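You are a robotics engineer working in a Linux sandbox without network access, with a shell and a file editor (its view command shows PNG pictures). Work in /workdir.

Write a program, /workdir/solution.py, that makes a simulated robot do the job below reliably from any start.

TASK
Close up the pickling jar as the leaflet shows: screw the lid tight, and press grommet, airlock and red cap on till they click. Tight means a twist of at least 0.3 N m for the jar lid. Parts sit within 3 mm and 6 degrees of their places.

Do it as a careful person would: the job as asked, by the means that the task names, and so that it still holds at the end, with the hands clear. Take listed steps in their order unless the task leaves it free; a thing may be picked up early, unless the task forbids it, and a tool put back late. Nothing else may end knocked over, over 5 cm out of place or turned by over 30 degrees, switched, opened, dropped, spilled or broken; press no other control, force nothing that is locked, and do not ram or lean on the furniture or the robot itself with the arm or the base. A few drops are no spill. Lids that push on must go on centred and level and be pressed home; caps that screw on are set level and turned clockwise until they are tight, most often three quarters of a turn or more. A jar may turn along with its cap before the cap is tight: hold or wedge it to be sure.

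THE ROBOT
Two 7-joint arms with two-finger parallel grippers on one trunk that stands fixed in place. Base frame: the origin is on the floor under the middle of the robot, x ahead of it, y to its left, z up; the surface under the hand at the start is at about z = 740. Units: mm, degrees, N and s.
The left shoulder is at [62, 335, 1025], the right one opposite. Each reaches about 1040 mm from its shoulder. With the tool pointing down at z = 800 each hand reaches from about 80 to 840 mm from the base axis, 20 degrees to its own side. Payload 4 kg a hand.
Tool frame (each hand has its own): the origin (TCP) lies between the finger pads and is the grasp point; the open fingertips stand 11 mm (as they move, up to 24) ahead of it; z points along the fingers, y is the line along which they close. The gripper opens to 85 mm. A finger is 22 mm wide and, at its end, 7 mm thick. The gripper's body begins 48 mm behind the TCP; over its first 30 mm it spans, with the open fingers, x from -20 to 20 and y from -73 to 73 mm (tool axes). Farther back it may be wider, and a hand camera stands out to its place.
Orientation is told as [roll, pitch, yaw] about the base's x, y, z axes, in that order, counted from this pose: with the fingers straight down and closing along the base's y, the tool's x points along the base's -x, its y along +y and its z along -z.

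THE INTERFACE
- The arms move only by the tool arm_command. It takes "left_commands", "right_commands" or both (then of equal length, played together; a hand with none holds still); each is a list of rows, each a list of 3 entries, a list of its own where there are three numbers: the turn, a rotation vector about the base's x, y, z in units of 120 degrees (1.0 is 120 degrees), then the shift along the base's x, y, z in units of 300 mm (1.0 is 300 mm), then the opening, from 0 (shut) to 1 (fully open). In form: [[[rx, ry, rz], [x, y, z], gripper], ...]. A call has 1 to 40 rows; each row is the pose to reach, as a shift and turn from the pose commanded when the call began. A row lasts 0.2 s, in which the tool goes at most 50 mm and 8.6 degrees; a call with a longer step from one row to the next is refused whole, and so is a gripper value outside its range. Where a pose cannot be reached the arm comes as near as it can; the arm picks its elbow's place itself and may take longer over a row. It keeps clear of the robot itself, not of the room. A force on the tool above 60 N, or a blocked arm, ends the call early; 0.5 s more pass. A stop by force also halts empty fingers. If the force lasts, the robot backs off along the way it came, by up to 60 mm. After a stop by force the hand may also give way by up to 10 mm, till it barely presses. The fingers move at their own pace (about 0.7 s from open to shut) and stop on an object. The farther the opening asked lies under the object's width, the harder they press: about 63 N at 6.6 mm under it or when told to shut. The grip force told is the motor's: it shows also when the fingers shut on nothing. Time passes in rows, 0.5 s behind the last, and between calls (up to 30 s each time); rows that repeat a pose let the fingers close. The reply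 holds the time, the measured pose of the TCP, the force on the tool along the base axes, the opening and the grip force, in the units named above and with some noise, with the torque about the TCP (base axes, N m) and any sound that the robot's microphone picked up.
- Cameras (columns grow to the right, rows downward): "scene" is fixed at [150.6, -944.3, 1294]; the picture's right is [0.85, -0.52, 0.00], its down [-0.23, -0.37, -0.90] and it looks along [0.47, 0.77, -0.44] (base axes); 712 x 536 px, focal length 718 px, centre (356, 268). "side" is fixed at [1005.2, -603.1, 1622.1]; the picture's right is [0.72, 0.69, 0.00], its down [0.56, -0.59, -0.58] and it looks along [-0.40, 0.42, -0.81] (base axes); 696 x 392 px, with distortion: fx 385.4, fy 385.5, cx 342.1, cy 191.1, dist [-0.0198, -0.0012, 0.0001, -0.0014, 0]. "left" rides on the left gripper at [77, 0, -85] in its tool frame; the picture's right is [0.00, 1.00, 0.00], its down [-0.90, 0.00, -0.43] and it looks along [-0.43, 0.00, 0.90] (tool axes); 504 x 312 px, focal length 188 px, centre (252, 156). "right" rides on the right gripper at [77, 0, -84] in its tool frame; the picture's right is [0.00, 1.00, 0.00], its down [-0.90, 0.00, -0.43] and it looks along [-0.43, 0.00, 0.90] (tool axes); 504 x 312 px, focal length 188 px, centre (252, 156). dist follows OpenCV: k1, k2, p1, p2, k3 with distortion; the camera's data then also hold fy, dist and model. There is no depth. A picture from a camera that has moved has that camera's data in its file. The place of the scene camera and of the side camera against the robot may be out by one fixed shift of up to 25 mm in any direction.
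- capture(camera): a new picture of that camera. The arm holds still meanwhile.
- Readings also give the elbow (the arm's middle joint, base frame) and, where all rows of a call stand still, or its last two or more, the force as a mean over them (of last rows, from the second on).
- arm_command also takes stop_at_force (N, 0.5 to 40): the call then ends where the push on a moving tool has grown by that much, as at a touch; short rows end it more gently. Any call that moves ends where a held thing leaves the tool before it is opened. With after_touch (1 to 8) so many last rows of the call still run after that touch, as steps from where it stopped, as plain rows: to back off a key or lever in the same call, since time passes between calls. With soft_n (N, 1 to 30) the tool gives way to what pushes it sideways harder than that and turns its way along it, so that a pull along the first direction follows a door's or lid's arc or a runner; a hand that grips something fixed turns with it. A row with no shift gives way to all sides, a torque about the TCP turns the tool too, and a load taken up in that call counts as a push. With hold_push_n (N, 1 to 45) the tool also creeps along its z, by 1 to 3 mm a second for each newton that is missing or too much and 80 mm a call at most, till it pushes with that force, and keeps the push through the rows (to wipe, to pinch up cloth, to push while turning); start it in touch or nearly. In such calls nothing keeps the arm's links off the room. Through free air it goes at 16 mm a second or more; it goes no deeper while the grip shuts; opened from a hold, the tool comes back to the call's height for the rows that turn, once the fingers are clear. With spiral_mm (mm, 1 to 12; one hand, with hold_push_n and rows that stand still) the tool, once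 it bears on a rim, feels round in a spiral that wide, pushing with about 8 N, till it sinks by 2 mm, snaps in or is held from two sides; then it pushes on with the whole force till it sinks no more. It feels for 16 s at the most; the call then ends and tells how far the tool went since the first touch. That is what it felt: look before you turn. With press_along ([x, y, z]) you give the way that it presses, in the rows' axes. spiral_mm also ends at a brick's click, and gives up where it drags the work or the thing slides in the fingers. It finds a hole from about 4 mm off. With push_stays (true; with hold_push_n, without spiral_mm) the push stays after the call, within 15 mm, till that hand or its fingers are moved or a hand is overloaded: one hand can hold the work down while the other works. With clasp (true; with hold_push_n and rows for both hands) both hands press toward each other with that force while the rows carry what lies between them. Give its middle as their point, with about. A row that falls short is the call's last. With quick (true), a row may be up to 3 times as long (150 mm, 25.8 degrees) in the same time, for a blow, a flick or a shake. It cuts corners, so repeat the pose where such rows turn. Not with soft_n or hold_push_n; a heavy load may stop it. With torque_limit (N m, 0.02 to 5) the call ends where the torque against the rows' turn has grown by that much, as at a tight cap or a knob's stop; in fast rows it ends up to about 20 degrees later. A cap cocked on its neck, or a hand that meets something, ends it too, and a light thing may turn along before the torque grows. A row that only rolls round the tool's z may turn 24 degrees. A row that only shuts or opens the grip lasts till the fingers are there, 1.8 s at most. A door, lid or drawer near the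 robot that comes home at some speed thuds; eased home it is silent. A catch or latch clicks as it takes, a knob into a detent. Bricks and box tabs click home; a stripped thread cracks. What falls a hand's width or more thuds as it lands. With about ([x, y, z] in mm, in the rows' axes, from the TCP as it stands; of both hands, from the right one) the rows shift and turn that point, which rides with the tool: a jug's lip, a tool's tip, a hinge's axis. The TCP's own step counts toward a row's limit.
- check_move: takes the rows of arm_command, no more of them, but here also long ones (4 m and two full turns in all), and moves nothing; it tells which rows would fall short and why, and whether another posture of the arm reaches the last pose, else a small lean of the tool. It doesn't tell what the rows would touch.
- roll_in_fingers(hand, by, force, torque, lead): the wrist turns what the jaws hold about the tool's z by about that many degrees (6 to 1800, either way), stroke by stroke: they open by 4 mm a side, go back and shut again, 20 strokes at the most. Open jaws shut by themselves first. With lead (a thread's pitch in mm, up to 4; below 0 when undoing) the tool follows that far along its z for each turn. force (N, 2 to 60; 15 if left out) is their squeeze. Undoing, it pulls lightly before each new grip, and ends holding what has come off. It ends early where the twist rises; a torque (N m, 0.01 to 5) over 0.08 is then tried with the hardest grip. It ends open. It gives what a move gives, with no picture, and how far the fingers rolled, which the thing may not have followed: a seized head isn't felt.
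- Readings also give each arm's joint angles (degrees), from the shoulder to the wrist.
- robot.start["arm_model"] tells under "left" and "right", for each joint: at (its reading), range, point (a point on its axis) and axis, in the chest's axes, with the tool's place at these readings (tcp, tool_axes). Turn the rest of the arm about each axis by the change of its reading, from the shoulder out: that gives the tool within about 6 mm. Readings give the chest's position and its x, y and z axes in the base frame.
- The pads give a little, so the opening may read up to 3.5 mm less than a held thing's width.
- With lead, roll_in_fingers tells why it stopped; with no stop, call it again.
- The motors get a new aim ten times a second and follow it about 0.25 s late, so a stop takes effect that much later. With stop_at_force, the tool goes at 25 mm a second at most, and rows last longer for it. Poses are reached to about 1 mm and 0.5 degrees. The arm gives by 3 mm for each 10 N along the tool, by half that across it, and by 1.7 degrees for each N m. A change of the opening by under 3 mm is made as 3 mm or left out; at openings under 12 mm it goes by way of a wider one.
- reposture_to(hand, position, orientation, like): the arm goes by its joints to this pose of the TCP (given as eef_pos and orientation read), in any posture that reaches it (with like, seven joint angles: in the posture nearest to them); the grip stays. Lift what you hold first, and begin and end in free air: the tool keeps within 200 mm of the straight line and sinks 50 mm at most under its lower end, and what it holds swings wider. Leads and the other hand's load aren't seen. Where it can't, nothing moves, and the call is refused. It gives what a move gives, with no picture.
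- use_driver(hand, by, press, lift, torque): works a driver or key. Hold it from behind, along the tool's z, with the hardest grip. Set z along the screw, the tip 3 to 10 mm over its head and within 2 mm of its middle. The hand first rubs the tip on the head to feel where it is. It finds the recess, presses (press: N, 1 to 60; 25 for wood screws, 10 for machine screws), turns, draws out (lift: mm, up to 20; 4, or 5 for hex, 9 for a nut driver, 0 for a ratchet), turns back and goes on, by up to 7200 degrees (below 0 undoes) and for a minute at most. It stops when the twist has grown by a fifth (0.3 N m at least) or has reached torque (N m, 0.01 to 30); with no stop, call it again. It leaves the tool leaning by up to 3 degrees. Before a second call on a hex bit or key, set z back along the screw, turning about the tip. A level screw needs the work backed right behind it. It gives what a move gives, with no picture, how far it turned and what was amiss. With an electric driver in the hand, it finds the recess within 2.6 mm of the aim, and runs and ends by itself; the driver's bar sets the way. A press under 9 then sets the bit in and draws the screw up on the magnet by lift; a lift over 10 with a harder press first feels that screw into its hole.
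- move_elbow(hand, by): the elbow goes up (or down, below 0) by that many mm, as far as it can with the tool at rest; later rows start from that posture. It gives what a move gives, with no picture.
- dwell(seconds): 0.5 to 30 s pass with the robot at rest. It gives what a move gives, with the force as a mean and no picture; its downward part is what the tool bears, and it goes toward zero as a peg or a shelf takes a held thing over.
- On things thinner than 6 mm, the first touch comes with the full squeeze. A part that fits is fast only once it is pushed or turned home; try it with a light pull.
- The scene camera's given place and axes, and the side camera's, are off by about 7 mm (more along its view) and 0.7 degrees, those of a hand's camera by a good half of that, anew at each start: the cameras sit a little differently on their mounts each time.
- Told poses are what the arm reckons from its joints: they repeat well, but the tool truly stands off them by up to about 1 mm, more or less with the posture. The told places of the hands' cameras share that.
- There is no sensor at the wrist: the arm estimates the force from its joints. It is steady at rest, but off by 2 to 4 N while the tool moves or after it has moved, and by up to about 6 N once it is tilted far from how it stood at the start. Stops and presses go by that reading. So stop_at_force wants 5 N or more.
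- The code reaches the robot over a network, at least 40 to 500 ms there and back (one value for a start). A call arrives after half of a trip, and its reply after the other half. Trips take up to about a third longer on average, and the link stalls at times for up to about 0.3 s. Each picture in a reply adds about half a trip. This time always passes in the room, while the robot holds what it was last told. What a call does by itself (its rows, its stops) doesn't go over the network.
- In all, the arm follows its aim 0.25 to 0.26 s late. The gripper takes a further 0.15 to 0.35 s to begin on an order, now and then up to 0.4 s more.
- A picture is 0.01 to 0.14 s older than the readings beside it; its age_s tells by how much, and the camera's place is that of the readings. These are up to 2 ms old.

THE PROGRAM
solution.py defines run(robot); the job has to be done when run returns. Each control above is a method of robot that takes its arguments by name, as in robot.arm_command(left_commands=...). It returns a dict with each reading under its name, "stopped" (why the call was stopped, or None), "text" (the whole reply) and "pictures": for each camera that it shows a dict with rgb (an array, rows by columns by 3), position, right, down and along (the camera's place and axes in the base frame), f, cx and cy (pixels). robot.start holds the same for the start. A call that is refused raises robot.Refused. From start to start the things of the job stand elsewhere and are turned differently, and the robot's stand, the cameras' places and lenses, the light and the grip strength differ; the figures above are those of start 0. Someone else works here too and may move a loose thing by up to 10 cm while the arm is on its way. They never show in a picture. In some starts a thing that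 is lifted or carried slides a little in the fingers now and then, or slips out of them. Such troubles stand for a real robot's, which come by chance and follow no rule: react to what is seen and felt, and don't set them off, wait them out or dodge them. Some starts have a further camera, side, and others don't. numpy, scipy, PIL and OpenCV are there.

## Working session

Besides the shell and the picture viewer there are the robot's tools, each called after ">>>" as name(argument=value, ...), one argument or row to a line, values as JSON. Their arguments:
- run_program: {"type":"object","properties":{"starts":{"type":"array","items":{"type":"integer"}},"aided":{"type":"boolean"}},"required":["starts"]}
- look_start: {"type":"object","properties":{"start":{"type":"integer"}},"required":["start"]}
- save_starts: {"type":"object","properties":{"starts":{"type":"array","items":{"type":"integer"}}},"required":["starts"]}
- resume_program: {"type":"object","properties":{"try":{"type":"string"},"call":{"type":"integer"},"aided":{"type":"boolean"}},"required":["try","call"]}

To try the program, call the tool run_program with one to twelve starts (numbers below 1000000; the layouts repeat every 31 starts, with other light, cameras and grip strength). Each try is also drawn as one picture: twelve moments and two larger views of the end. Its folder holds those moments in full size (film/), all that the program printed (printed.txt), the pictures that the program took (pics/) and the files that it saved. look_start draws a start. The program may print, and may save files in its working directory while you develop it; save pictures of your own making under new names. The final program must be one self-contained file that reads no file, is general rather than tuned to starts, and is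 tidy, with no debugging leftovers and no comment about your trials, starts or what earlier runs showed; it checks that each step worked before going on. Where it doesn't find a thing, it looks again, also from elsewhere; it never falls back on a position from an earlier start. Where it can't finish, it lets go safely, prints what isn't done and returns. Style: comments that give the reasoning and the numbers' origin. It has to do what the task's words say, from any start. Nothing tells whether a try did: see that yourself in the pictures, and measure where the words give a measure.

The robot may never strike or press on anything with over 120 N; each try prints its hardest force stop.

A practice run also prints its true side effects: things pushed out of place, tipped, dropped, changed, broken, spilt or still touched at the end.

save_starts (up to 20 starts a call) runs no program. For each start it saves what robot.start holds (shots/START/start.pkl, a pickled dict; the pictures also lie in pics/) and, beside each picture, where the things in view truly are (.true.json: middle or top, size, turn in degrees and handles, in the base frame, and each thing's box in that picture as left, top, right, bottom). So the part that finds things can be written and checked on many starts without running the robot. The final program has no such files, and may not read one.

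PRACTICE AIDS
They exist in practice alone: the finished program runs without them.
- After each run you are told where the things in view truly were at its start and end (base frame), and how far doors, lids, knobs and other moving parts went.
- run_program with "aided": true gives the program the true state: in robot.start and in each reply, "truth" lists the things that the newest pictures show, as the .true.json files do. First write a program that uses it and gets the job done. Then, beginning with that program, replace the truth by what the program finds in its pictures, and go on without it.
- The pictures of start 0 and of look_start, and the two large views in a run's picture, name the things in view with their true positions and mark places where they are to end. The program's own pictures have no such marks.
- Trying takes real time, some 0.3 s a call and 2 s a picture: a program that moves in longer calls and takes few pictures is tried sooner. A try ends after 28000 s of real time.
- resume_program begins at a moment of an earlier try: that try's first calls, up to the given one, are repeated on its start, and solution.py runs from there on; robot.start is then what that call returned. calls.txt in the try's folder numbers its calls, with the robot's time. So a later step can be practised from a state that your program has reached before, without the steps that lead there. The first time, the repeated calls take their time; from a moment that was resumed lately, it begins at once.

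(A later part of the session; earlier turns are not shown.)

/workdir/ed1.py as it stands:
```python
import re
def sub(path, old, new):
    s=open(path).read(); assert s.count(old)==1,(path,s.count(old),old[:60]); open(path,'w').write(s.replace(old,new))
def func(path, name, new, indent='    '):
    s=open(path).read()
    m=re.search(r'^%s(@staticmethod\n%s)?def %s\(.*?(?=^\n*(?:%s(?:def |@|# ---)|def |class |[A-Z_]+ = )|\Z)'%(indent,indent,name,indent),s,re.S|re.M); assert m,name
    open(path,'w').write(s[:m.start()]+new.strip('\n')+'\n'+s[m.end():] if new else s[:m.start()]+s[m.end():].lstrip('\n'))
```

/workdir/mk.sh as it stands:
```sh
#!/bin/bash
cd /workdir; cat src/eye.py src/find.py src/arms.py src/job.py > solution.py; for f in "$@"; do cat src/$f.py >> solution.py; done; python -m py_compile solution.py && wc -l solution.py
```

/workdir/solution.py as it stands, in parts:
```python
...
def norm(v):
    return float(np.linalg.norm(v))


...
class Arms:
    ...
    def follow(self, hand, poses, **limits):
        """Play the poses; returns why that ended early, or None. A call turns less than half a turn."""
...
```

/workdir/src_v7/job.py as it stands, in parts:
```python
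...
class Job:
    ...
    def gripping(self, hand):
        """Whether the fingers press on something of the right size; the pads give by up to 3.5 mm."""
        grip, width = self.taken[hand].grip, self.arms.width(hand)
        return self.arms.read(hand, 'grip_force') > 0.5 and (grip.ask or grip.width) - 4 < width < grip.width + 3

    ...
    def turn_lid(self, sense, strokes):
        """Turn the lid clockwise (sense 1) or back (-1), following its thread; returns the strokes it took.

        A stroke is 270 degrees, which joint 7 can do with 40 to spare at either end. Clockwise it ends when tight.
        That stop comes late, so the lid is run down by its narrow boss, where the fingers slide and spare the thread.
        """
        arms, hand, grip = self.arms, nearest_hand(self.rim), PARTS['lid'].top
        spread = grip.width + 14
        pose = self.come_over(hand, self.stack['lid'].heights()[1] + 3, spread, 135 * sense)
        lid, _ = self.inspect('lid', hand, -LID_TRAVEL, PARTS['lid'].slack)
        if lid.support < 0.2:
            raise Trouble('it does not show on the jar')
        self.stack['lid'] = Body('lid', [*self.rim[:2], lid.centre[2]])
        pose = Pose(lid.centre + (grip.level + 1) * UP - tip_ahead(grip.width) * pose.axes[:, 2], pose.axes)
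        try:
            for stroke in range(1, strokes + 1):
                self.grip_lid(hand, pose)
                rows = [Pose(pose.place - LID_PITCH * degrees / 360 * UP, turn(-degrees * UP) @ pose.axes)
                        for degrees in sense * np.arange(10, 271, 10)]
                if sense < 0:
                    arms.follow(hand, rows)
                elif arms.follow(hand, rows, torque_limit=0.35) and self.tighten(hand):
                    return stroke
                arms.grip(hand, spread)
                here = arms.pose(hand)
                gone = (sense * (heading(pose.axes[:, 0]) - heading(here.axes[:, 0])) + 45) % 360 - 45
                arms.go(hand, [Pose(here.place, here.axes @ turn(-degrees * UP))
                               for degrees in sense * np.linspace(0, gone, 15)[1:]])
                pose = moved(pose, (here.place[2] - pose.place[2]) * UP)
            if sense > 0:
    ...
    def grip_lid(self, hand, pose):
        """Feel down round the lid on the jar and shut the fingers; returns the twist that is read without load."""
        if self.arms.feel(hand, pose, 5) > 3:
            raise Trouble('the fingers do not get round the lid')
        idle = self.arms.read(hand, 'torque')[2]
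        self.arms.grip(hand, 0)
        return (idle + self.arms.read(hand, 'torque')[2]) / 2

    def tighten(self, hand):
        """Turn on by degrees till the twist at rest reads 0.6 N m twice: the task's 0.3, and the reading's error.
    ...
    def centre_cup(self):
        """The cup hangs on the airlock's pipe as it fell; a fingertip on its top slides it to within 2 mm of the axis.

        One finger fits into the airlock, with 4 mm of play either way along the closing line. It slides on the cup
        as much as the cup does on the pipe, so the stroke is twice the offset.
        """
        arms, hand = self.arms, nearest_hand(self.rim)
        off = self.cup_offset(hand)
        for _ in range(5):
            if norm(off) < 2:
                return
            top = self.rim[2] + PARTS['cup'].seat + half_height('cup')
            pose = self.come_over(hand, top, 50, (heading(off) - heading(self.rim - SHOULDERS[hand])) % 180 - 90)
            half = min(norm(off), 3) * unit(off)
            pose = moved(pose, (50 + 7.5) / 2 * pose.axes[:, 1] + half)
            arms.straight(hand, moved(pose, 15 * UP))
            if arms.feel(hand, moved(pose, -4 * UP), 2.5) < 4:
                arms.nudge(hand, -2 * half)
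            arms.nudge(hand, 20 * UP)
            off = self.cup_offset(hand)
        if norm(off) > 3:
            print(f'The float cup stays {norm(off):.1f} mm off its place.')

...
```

View /workdir/v/b.png

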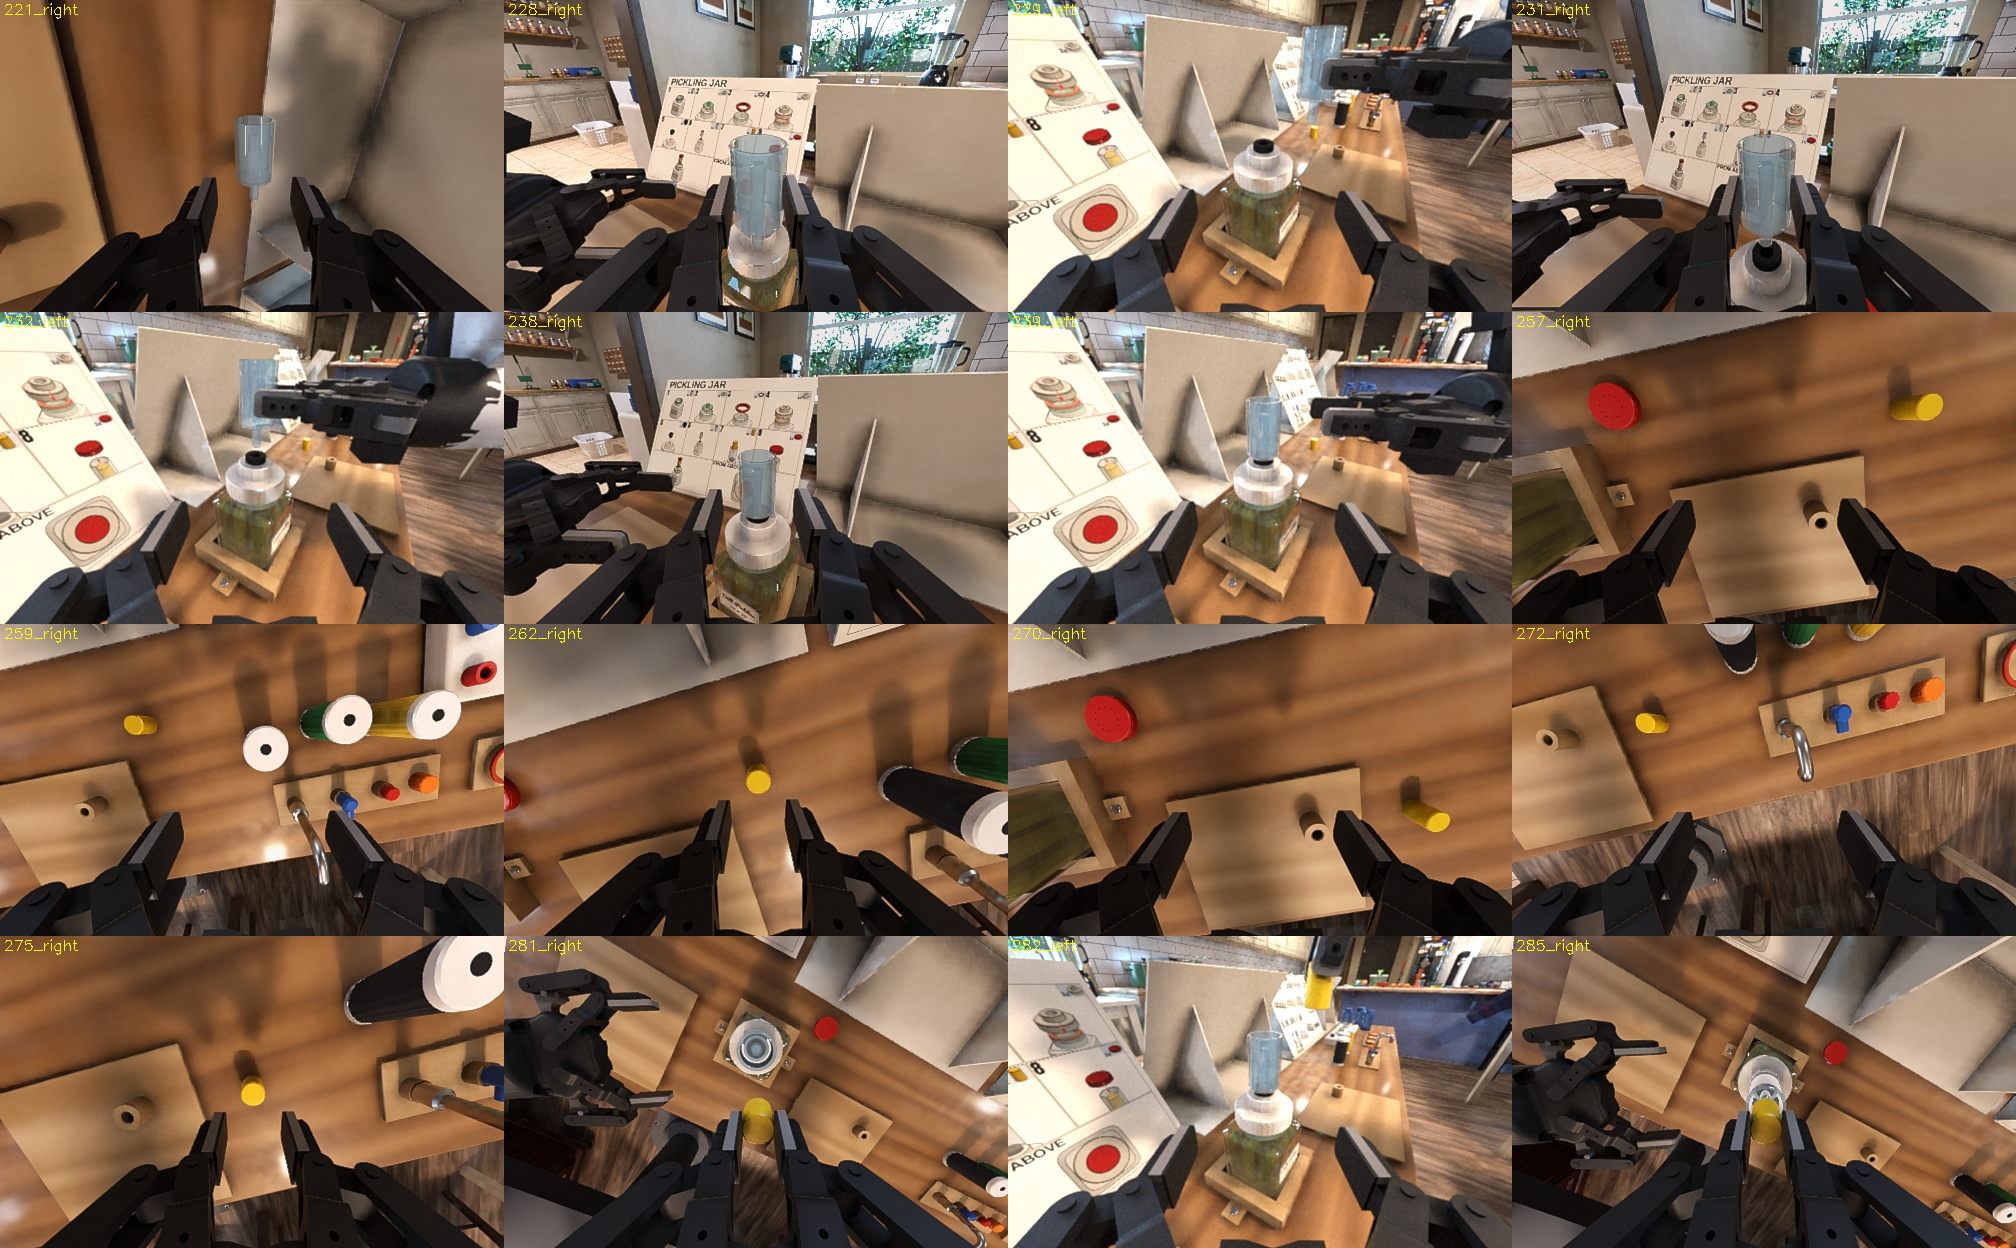

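```bash
cd /workdir; for f in runs/019*/dbg.txt runs/021*/dbg.txt runs/022*/dbg.txt; do echo -n "$(echo $f | cut -c6-20) "; sed -n '/-- turn_lid/,/===== grommet/p' $f | grep -E "torque|twist|tight" | grep -v "grasp" | head -2 | sed -E 's/.*Tz (\S+) w (\S+) (\S+).*stopped.: .(.{0,60}).*/Tz \1 f \3/' | tr '\n' '|' | cut -c1-150; echo; done; f=$(grep -l "does not get tight" runs/019*/dbg.txt); sed -n '/-- turn_lid/,/TROUBLE/p' $f | head -70 | sed -E 's/ F \[.*\] Tz/ Tz/; s/q \[[^]]*\]//' | cut -c1-170
```

```text
019_start265695 Tz 0.04 f 54.5|262s #130 tight True idle 0.19|

019_start35651/ Tz -0.11 f 43.2|252s #131 tight True idle 0.30|

019_start370416 Tz -0.18 f 30.1|291s #137 tight False idle -0.03|

019_start544608 Tz 0.07 f 47.7|288s #129 tight True idle 0.29|

019_start638965 Tz -0.04 f 44.3|238s #123 tight True idle 0.05|

019_start668545 Tz 0.07 f 50.9|313s #149 tight False idle 0.00|

019_start707547 Tz -0.08 f 33.7|245s #121 tight True idle 0.06|

019_start757783 Tz -0.16 f 32.3|285s #143 tight False idle 0.10|

019_start759713 Tz 0.17 f 30.4|259s #123 tight True idle 0.13|

019_start813965 Tz 0.05 f 36.2|217s #125 tight False idle -0.16|

019_start859818 Tz 0.01 f 50.3|380s #169 tight True idle 0.18|

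019_start860999 Tz 0.12 f 36.4|280s #139 tight True idle 0.21|

021_start154074 Tz -0.02 f 33.4|331s #150 tight False|

021_start271958 Tz 0.0 f 51.7|333s #167 tight True|

021_start43616/ Tz -0.18 f 33.8|294s #138 tight True|

021_start498904 Tz -0.05 f 58.6|319s #166 tight True|

021_start589073 Tz 0.01 f 35.9|285s #134 tight True|

021_start601934 Tz -0.17 f 43.2|320s #147 tight True|

021_start6662/d Tz 0.11 f 45.2|243s #131 tight True|

021_start679495 Tz 0.13 f 43.1|273s #136 tight True|

021_start780479 
021_start812085 Tz -0.07 f 41.8|312s #164 tight True|

021_start841141 Tz -0.03 f 54.8|277s #138 tight True|

021_start88060/ Tz -0.07 f 34.5|347s #175 tight True|

022_start101826 Tz -0.19 f 40.9|324s #170 tight True|

022_start159443 Tz -0.28 f 37.0|338s #152 tight True|

022_start335149 Tz -0.03 f 61.8|315s #150 tight True|

022_start377660 Tz -0.01 f 39.0|333s #169 tight True|

022_start407259 Tz -0.11 f 33.2|287s #138 tight True|

022_start43616/ Tz -0.38 f 33.6|299s #135 tight True|

022_start550546 Tz -0.07 f 49.1|315s #166 tight True|

022_start55256/ Tz -0.02 f 32.6|288s #151 tight True|

022_start667412 Tz -0.04 f 37.8|338s #170 tight False|

022_start780479 Tz -0.03 f 37.4|273s #133 tight True|

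022_start79778/ Tz -0.13 f 35.1|302s #148 tight True|

022_start840457 Tz 0.06 f 34.6|273s #135 tight True|

197s #90 -- turn_lid
203s #91   . r 22 [698.1,-201.7,933.6] [0.3,-0.2,-33.1] Tz -0.11 w 53.2 0.1  
203s #93 inspect True lid [698.9,-200.2,867.3] tilt 1.1 sup 0.62 off [0.6,0.8,0.3]
207s #94   . r 8 [699.3,-200.3,894.2] [0.2,0.3,-33.1] Tz 0.05 w 53.2 0.0  
209s #95   . r 1 [699.4,-200.1,895.0] [0.1,0.2,-33.1] Tz 0.06 w 37.6 30.5  
213s #96   . r 15 [698.4,-199.0,893.4] [0.2,-0.1,176.7] Tz -0.07 w 37.6 30.9  
216s #97   . r 12 [699.2,-199.7,892.4] [-0.1,-0.3,56.7] Tz -0.07 w 37.6 30.6  
218s #98   . r 1 [698.9,-200.5,891.2] [-0.1,-0.2,57.0] Tz -0.18 w 52.8 0.0  
221s #99   . r 8 [698.8,-200.1,892.3] [0.0,0.3,-148.8] Tz -0.15 w 52.8 0.0  
224s #100   . r 7 [698.6,-199.6,891.1] [0.2,-0.2,-33.0] Tz -0.14 w 52.8 0.0  
225s #101   . r 1 [699.1,-200.9,891.5] [0.1,0.3,-33.1] Tz -0.12 w 52.8 0.1  
227s #102   . r 1 [699.4,-200.2,892.0] [0.1,0.2,-33.1] Tz -0.12 w 37.2 30.7  
232s #103   . r 15 [699.6,-200.6,890.5] [-0.1,0.1,176.5] Tz -0.07 w 37.2 30.6  
236s #104   . r 12 [699.2,-200.9,889.4] [0.0,-0.2,56.8] Tz 0.04 w 37.2 30.7  
237s #105   . r 1 [698.4,-200.8,887.7] [0.0,-0.2,56.9] Tz -0.06 w 52.0 0.1  
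241s #106   . r 8 [698.5,-200.2,887.9] [-0.1,0.4,-149.0] Tz 0.03 w 52.0 0.1  
244s #107   . r 7 [698.9,-200.8,888.3] [-0.1,0.1,-33.1] Tz -0.05 w 52.0 0.1  
245s #108   . r 1 [699.0,-199.5,886.9] [-0.1,0.1,-33.2] Tz -0.01 w 52.0 0.1  
247s #109   . r 1 [698.5,-200.0,886.7] [0.2,0.2,-33.1] Tz -0.01 w 37.6 30.7  
251s #110   . r 15 [699.6,-200.4,885.3] [0.3,0.1,177.0] Tz 0.0 w 37.6 30.8  
253s #111   . r 12 [699.0,-199.7,885.1] [-0.2,-0.1,124.1] Tz -0.18 w 37.2 30.1  {'stopped': 'stopped in row 7 (right hand): the torque grew by the amount asked; the comma
255s #112   . r 3 [698.6,-199.7,885.2] [-0.2,0.0,123.7] Tz -0.16 w 37.2 29.2  
256s #113   . r 3 [698.2,-198.8,885.2] [-0.1,-0.1,123.1] Tz -0.18 w 37.2 28.9  
258s #114   . r 3 [697.8,-198.9,885.2] [-0.2,-0.2,122.3] Tz -0.17 w 37.2 29.1  
259s #115   . r 3 [697.8,-198.3,885.3] [-0.1,0.0,121.6] Tz 0.03 w 37.2 29.1  
260s #116   . r 3 [697.8,-198.6,885.1] [-0.2,-0.1,121.4] Tz 0.07 w 37.2 29.3  
262s #117   . r 3 [697.9,-198.6,885.0] [-0.3,0.0,120.6] Tz 0.04 w 37.2 29.1  
264s #118   . r 3 [698.3,-198.5,885.0] [-0.3,-0.3,119.9] Tz 0.1 w 37.2 29.1  
265s #119   . r 3 [698.5,-198.4,884.8] [-0.2,0.1,119.4] Tz 0.2 w 37.2 29.1  
266s #120   . r 3 [698.6,-198.5,884.8] [-0.2,0.1,118.8] Tz 0.47 w 37.2 28.8  
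268s #121   . r 3 [698.5,-198.3,884.8] [-0.3,0.1,118.0] Tz 0.38 w 37.2 30.0  
269s #122   . r 3 [698.6,-198.3,884.8] [-0.2,-0.1,117.7] Tz 0.53 w 37.2 30.2  
271s #123   . r 3 [698.5,-198.1,884.8] [-0.2,0.0,116.9] Tz 0.44 w 37.6 30.0  
272s #124   . r 3 [698.5,-198.0,884.8] [-0.1,0.0,116.1] Tz 0.46 w 37.6 29.9  
274s #125   . r 3 [698.5,-197.9,884.7] [-0.2,0.0,115.4] Tz 0.44 w 37.6 30.3  
275s #126   . r 3 [698.5,-197.9,884.7] [-0.2,0.0,114.7] Tz 0.48 w 37.6 30.5  
277s #127   . r 3 [698.5,-197.9,884.7] [-0.3,-0.1,113.9] Tz 0.25 w 37.6 30.1  
278s #128   . r 3 [698.6,-198.1,884.6] [-0.2,-0.4,113.3] Tz 0.52 w 37.6 30.7  
280s #129   . r 3 [698.6,-198.0,884.6] [-0.2,-0.4,112.5] Tz 0.38 w 37.6 30.9  
281s #130   . r 3 [698.7,-198.0,884.6] [-0.1,-0.1,111.8] Tz 0.48 w 38.0 31.2  
282s #131   . r 3 [698.7,-198.1,884.5] [-0.2,-0.1,111.0] Tz 0.4 w 38.0 31.0  
284s #132   . r 3 [698.5,-198.1,884.6] [-0.3,-0.1,110.6] Tz 0.42 w 38.0 31.0  
285s #133   . r 3 [698.7,-198.3,884.6] [-0.2,-0.4,109.8] Tz 0.45 w 38.0 30.5  
287s #134   . r 3 [698.7,-198.0,884.5] [-0.1,-0.2,108.7] Tz 0.24 w 38.0 31.2  
288s #135   . r 3 [698.7,-198.0,884.5] [-0.2,-0.2,108.4] Tz 0.28 w 38.0 30.9  
290s #136   . r 3 [698.7,-198.2,884.5] [-0.3,-0.2,107.6] Tz 0.29 w 38.0 30.9  
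291s #137   . r 3 [698.8,-198.1,884.5] [-0.2,-0.2,107.4] Tz -0.11 w 38.0 30.8  
291s #137 tight False idle -0.03
293s #138   . r 1 [697.7,-198.5,885.2] [-0.2,-0.2,107.4] Tz -0.21 w 52.0 0.0  
296s #139   . r 9 [697.6,-198.3,884.5] [0.2,0.4,-111.3] Tz -0.13 w 52.0 0.0  
299s #140   . r 6 [698.0,-198.4,884.9] [0.6,0.2,-33.1] Tz -0.07 w 52.0 0.1  
300s #141   . r 1 [698.6,-200.4,885.2] [-0.2,0.0,-33.2] Tz -0.08 w 52.0 0.0  
302s #142   . r 1 [699.0,-199.6,885.7] [-0.1,-0.1,-33.2] Tz -0.1 w 38.0 30.3  
303s #143   . r 15 [698.1,-200.2,885.5] [-0.1,0.0,-35.0] Tz -0.2 w 38.0 31.1  {'stopped': 'stopped in row 2 (right hand): the torque grew by the amount asked; the command
304s #144   . r 3 [698.1,-199.8,885.5] [-0.2,0.0,-35.4] Tz -0.1 w 38.0 31.1  
306s #145   . r 3 [698.5,-199.7,885.6] [-0.2,0.1,-35.9] Tz -0.07 w 38.0 31.0  
307s #146   . r 3 [699.0,-199.1,885.6] [-0.1,0.0,-36.9] Tz -0.13 w 38.0 30.9  
309s #147   . r 3 [699.1,-199.2,885.6] [-0.1,0.0,-37.4] Tz -0.05 w 38.0 31.2  
310s #148   . r 3 [699.5,-199.6,885.6] [-0.1,0.0,-38.2] Tz -0.1 w 38.0 30.4  
312s #149   . r 3 [699.4,-199.6,885.6] [-0.1,0.0,-38.7] Tz 0.07 w 38.0 31.0  
313s #150   . r 3 [699.2,-199.5,885.6] [-0.1,0.0,-39.2] Tz 0.05 w 38.0 31.2  
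315s #151   . r 3 [698.9,-199.3,885.6] [-0.1,0.0,-40.0] Tz 0.07 w 38.0 30.6  
316s #152   . r 3 [698.8,-199.3,885.6] [-0.1,0.0,-40.8] Tz 0.11 w 38.0 31.4  
318s #153   . r 3 [698.7,-199.3,885.6] [-0.1,0.0,-41.3] Tz 0.12 w 38.0 30.8  
319s #154   . r 3 [698.7,-199.2,885.6] [-0.2,0.0,-41.8] Tz 0.18 w 37.6 30.9  
321s #155   . r 3 [698.7,-199.1,885.6] [-0.2,0.0,-42.5] Tz 0.13 w 37.6 30.5  
322s #156   . r 3 [698.8,-199.1,885.6] [-0.2,0.1,-43.3] Tz 0.22 w 37.6 31.2  
324s #157   . r 3 [698.7,-199.1,885.5] [-0.1,-0.3,-44.0] Tz 0.12 w 37.6 30.8  
325s #158   . r 3 [698.7,-199.1,885.5] [-0.1,-0.3,-44.6] Tz 0.21 w 37.6 30.6  
326s #159   . r 3 [698.6,-199.0,885.5] [-0.2,-0.3,-45.3] Tz 0.11 w 37.6 30.9  
```

```bash
cd /workdir; cat > z9.py <<'EOF'
from ed1 import *
p='src/job.py'
sub(p,"""        That stop comes late, so the lid is run down by its narrow boss, where the fingers slide and spare the thread.
""","""        That stop comes late, so the lid is run down by its narrow boss, where the fingers slide and spare the thread.
        A weak grip may slide before the stop, so from the fourth stroke, past the thread's end, the twist is tried.
""")
sub(p,"np.arange(10, 271, 10)]","np.arange(0, 271, 10)]")
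sub(p,"elif arms.follow(hand, rows, torque_limit=0.35) and self.tighten(hand):","elif (arms.follow(hand, rows, torque_limit=0.35) or stroke > 3) and self.tighten(hand):")
sub(p,"""a fingertip on its top slides it to within 2 mm of the axis.

""","""a fingertip on its top slides it onto the axis.

        It may stay 1.5 mm off, half of what the task allows, which leaves the other half for the picture's error.
""")
sub(p,"if norm(off) < 2:","if norm(off) < 1.5:")
EOF
python z9.py; ./mk.sh; awk 'length>120' solution.py; diff final_v7.py solution.py; grep -n "1.5\b" /dev/null; sed -n '/def centre_cup/,/def click_home/p' src/job.py
```

```text
1678 solution.py
1445a1446
>         A weak grip may slide before the stop, so from the fourth stroke, past the thread's end, the twist is tried.
1459c1460
<                         for degrees in sense * np.arange(10, 271, 10)]
---
>                         for degrees in sense * np.arange(0, 271, 10)]
1462c1463
<                 elif arms.follow(hand, rows, torque_limit=0.35) and self.tighten(hand):
---
>                 elif (arms.follow(hand, rows, torque_limit=0.35) or stroke > 3) and self.tighten(hand):
1592c1593
<         """The cup hangs on the airlock's pipe as it fell; a fingertip on its top slides it to within 2 mm of the axis.
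---
>         """The cup hangs on the airlock's pipe as it fell; a fingertip on its top slides it onto the axis.
1593a1595
>         It may stay 1.5 mm off, half of what the task allows, which leaves the other half for the picture's error.
1600c1602
<             if norm(off) < 2:
---
>             if norm(off) < 1.5:
    def centre_cup(self):
        """The cup hangs on the airlock's pipe as it fell; a fingertip on its top slides it onto the axis.

        It may stay 1.5 mm off, half of what the task allows, which leaves the other half for the picture's error.
        One finger fits into the airlock, with 4 mm of play either way along the closing line. It slides on the cup
        as much as the cup does on the pipe, so the stroke is twice the offset.
        """
        arms, hand = self.arms, nearest_hand(self.rim)
        off = self.cup_offset(hand)
        for _ in range(5):
            if norm(off) < 1.5:
                return
            top = self.rim[2] + PARTS['cup'].seat + half_height('cup')
            pose = self.come_over(hand, top, 50, (heading(off) - heading(self.rim - SHOULDERS[hand])) % 180 - 90)
            half = min(norm(off), 3) * unit(off)
            pose = moved(pose, (50 + 7.5) / 2 * pose.axes[:, 1] + half)
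            arms.straight(hand, moved(pose, 15 * UP))
            if arms.feel(hand, moved(pose, -4 * UP), 2.5) < 4:
                arms.nudge(hand, -2 * half)
            arms.nudge(hand, 20 * UP)
            off = self.cup_offset(hand)
        if norm(off) > 3:
            print(f'The float cup stays {norm(off):.1f} mm off its place.')

    def click_home(self, name):
```

```bash
cd /workdir; cat > z9.py <<'EOF'
from ed1 import *
p='src/job.py'
sub(p,"np.arange(0, 271, 10)]","np.arange(5, 266, 10)]")
sub(p,"""                self.grip_lid(hand, pose)
                rows =""","""                self.grip_lid(hand, pose)
                # Only a pure roll may exceed 8.6 degrees, and the first row also undoes any tilt from gripping.
                rows =""")
sub(p,"A stroke is 270 degrees,","A stroke is 265 degrees,")
EOF
python z9.py; ./mk.sh; awk 'length>120' solution.py; sed -n '/def turn_lid/,/def grip_lid/p' solution.py; cp solution.py final_v8.py
```

```text
1679 solution.py
    def turn_lid(self, sense, strokes):
        """Turn the lid clockwise (sense 1) or back (-1), following its thread; returns the strokes it took.

        A stroke is 265 degrees, which joint 7 can do with 40 to spare at either end. Clockwise it ends when tight.
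        That stop comes late, so the lid is run down by its narrow boss, where the fingers slide and spare the thread.
        A weak grip may slide before the stop, so from the fourth stroke, past the thread's end, the twist is tried.
        """
        arms, hand, grip = self.arms, nearest_hand(self.rim), PARTS['lid'].top
        spread = grip.width + 14
        pose = self.come_over(hand, self.stack['lid'].heights()[1] + 3, spread, 135 * sense)
        lid, _ = self.inspect('lid', hand, -LID_TRAVEL, PARTS['lid'].slack)
        if lid.support < 0.2:
            raise Trouble('it does not show on the jar')
        self.stack['lid'] = Body('lid', [*self.rim[:2], lid.centre[2]])
        pose = Pose(lid.centre + (grip.level + 1) * UP - tip_ahead(grip.width) * pose.axes[:, 2], pose.axes)
        try:
            for stroke in range(1, strokes + 1):
                self.grip_lid(hand, pose)
                # Only a pure roll may exceed 8.6 degrees, and the first row also undoes any tilt from gripping.
                rows = [Pose(pose.place - LID_PITCH * degrees / 360 * UP, turn(-degrees * UP) @ pose.axes)
                        for degrees in sense * np.arange(5, 266, 10)]
                if sense < 0:
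                    arms.follow(hand, rows)
                elif (arms.follow(hand, rows, torque_limit=0.35) or stroke > 3) and self.tighten(hand):
                    return stroke
                arms.grip(hand, spread)
                here = arms.pose(hand)
                gone = (sense * (heading(pose.axes[:, 0]) - heading(here.axes[:, 0])) + 45) % 360 - 45
                arms.go(hand, [Pose(here.place, here.axes @ turn(-degrees * UP))
                               for degrees in sense * np.linspace(0, gone, 15)[1:]])
                pose = moved(pose, (here.place[2] - pose.place[2]) * UP)
            if sense > 0:
                raise Trouble('it does not get tight')
            return strokes
        finally:
            arms.grip(hand, FULL_OPENING)
            arms.straight(hand, moved(arms.pose(hand), 35 * UP))

    def grip_lid(self, hand, pose):
```

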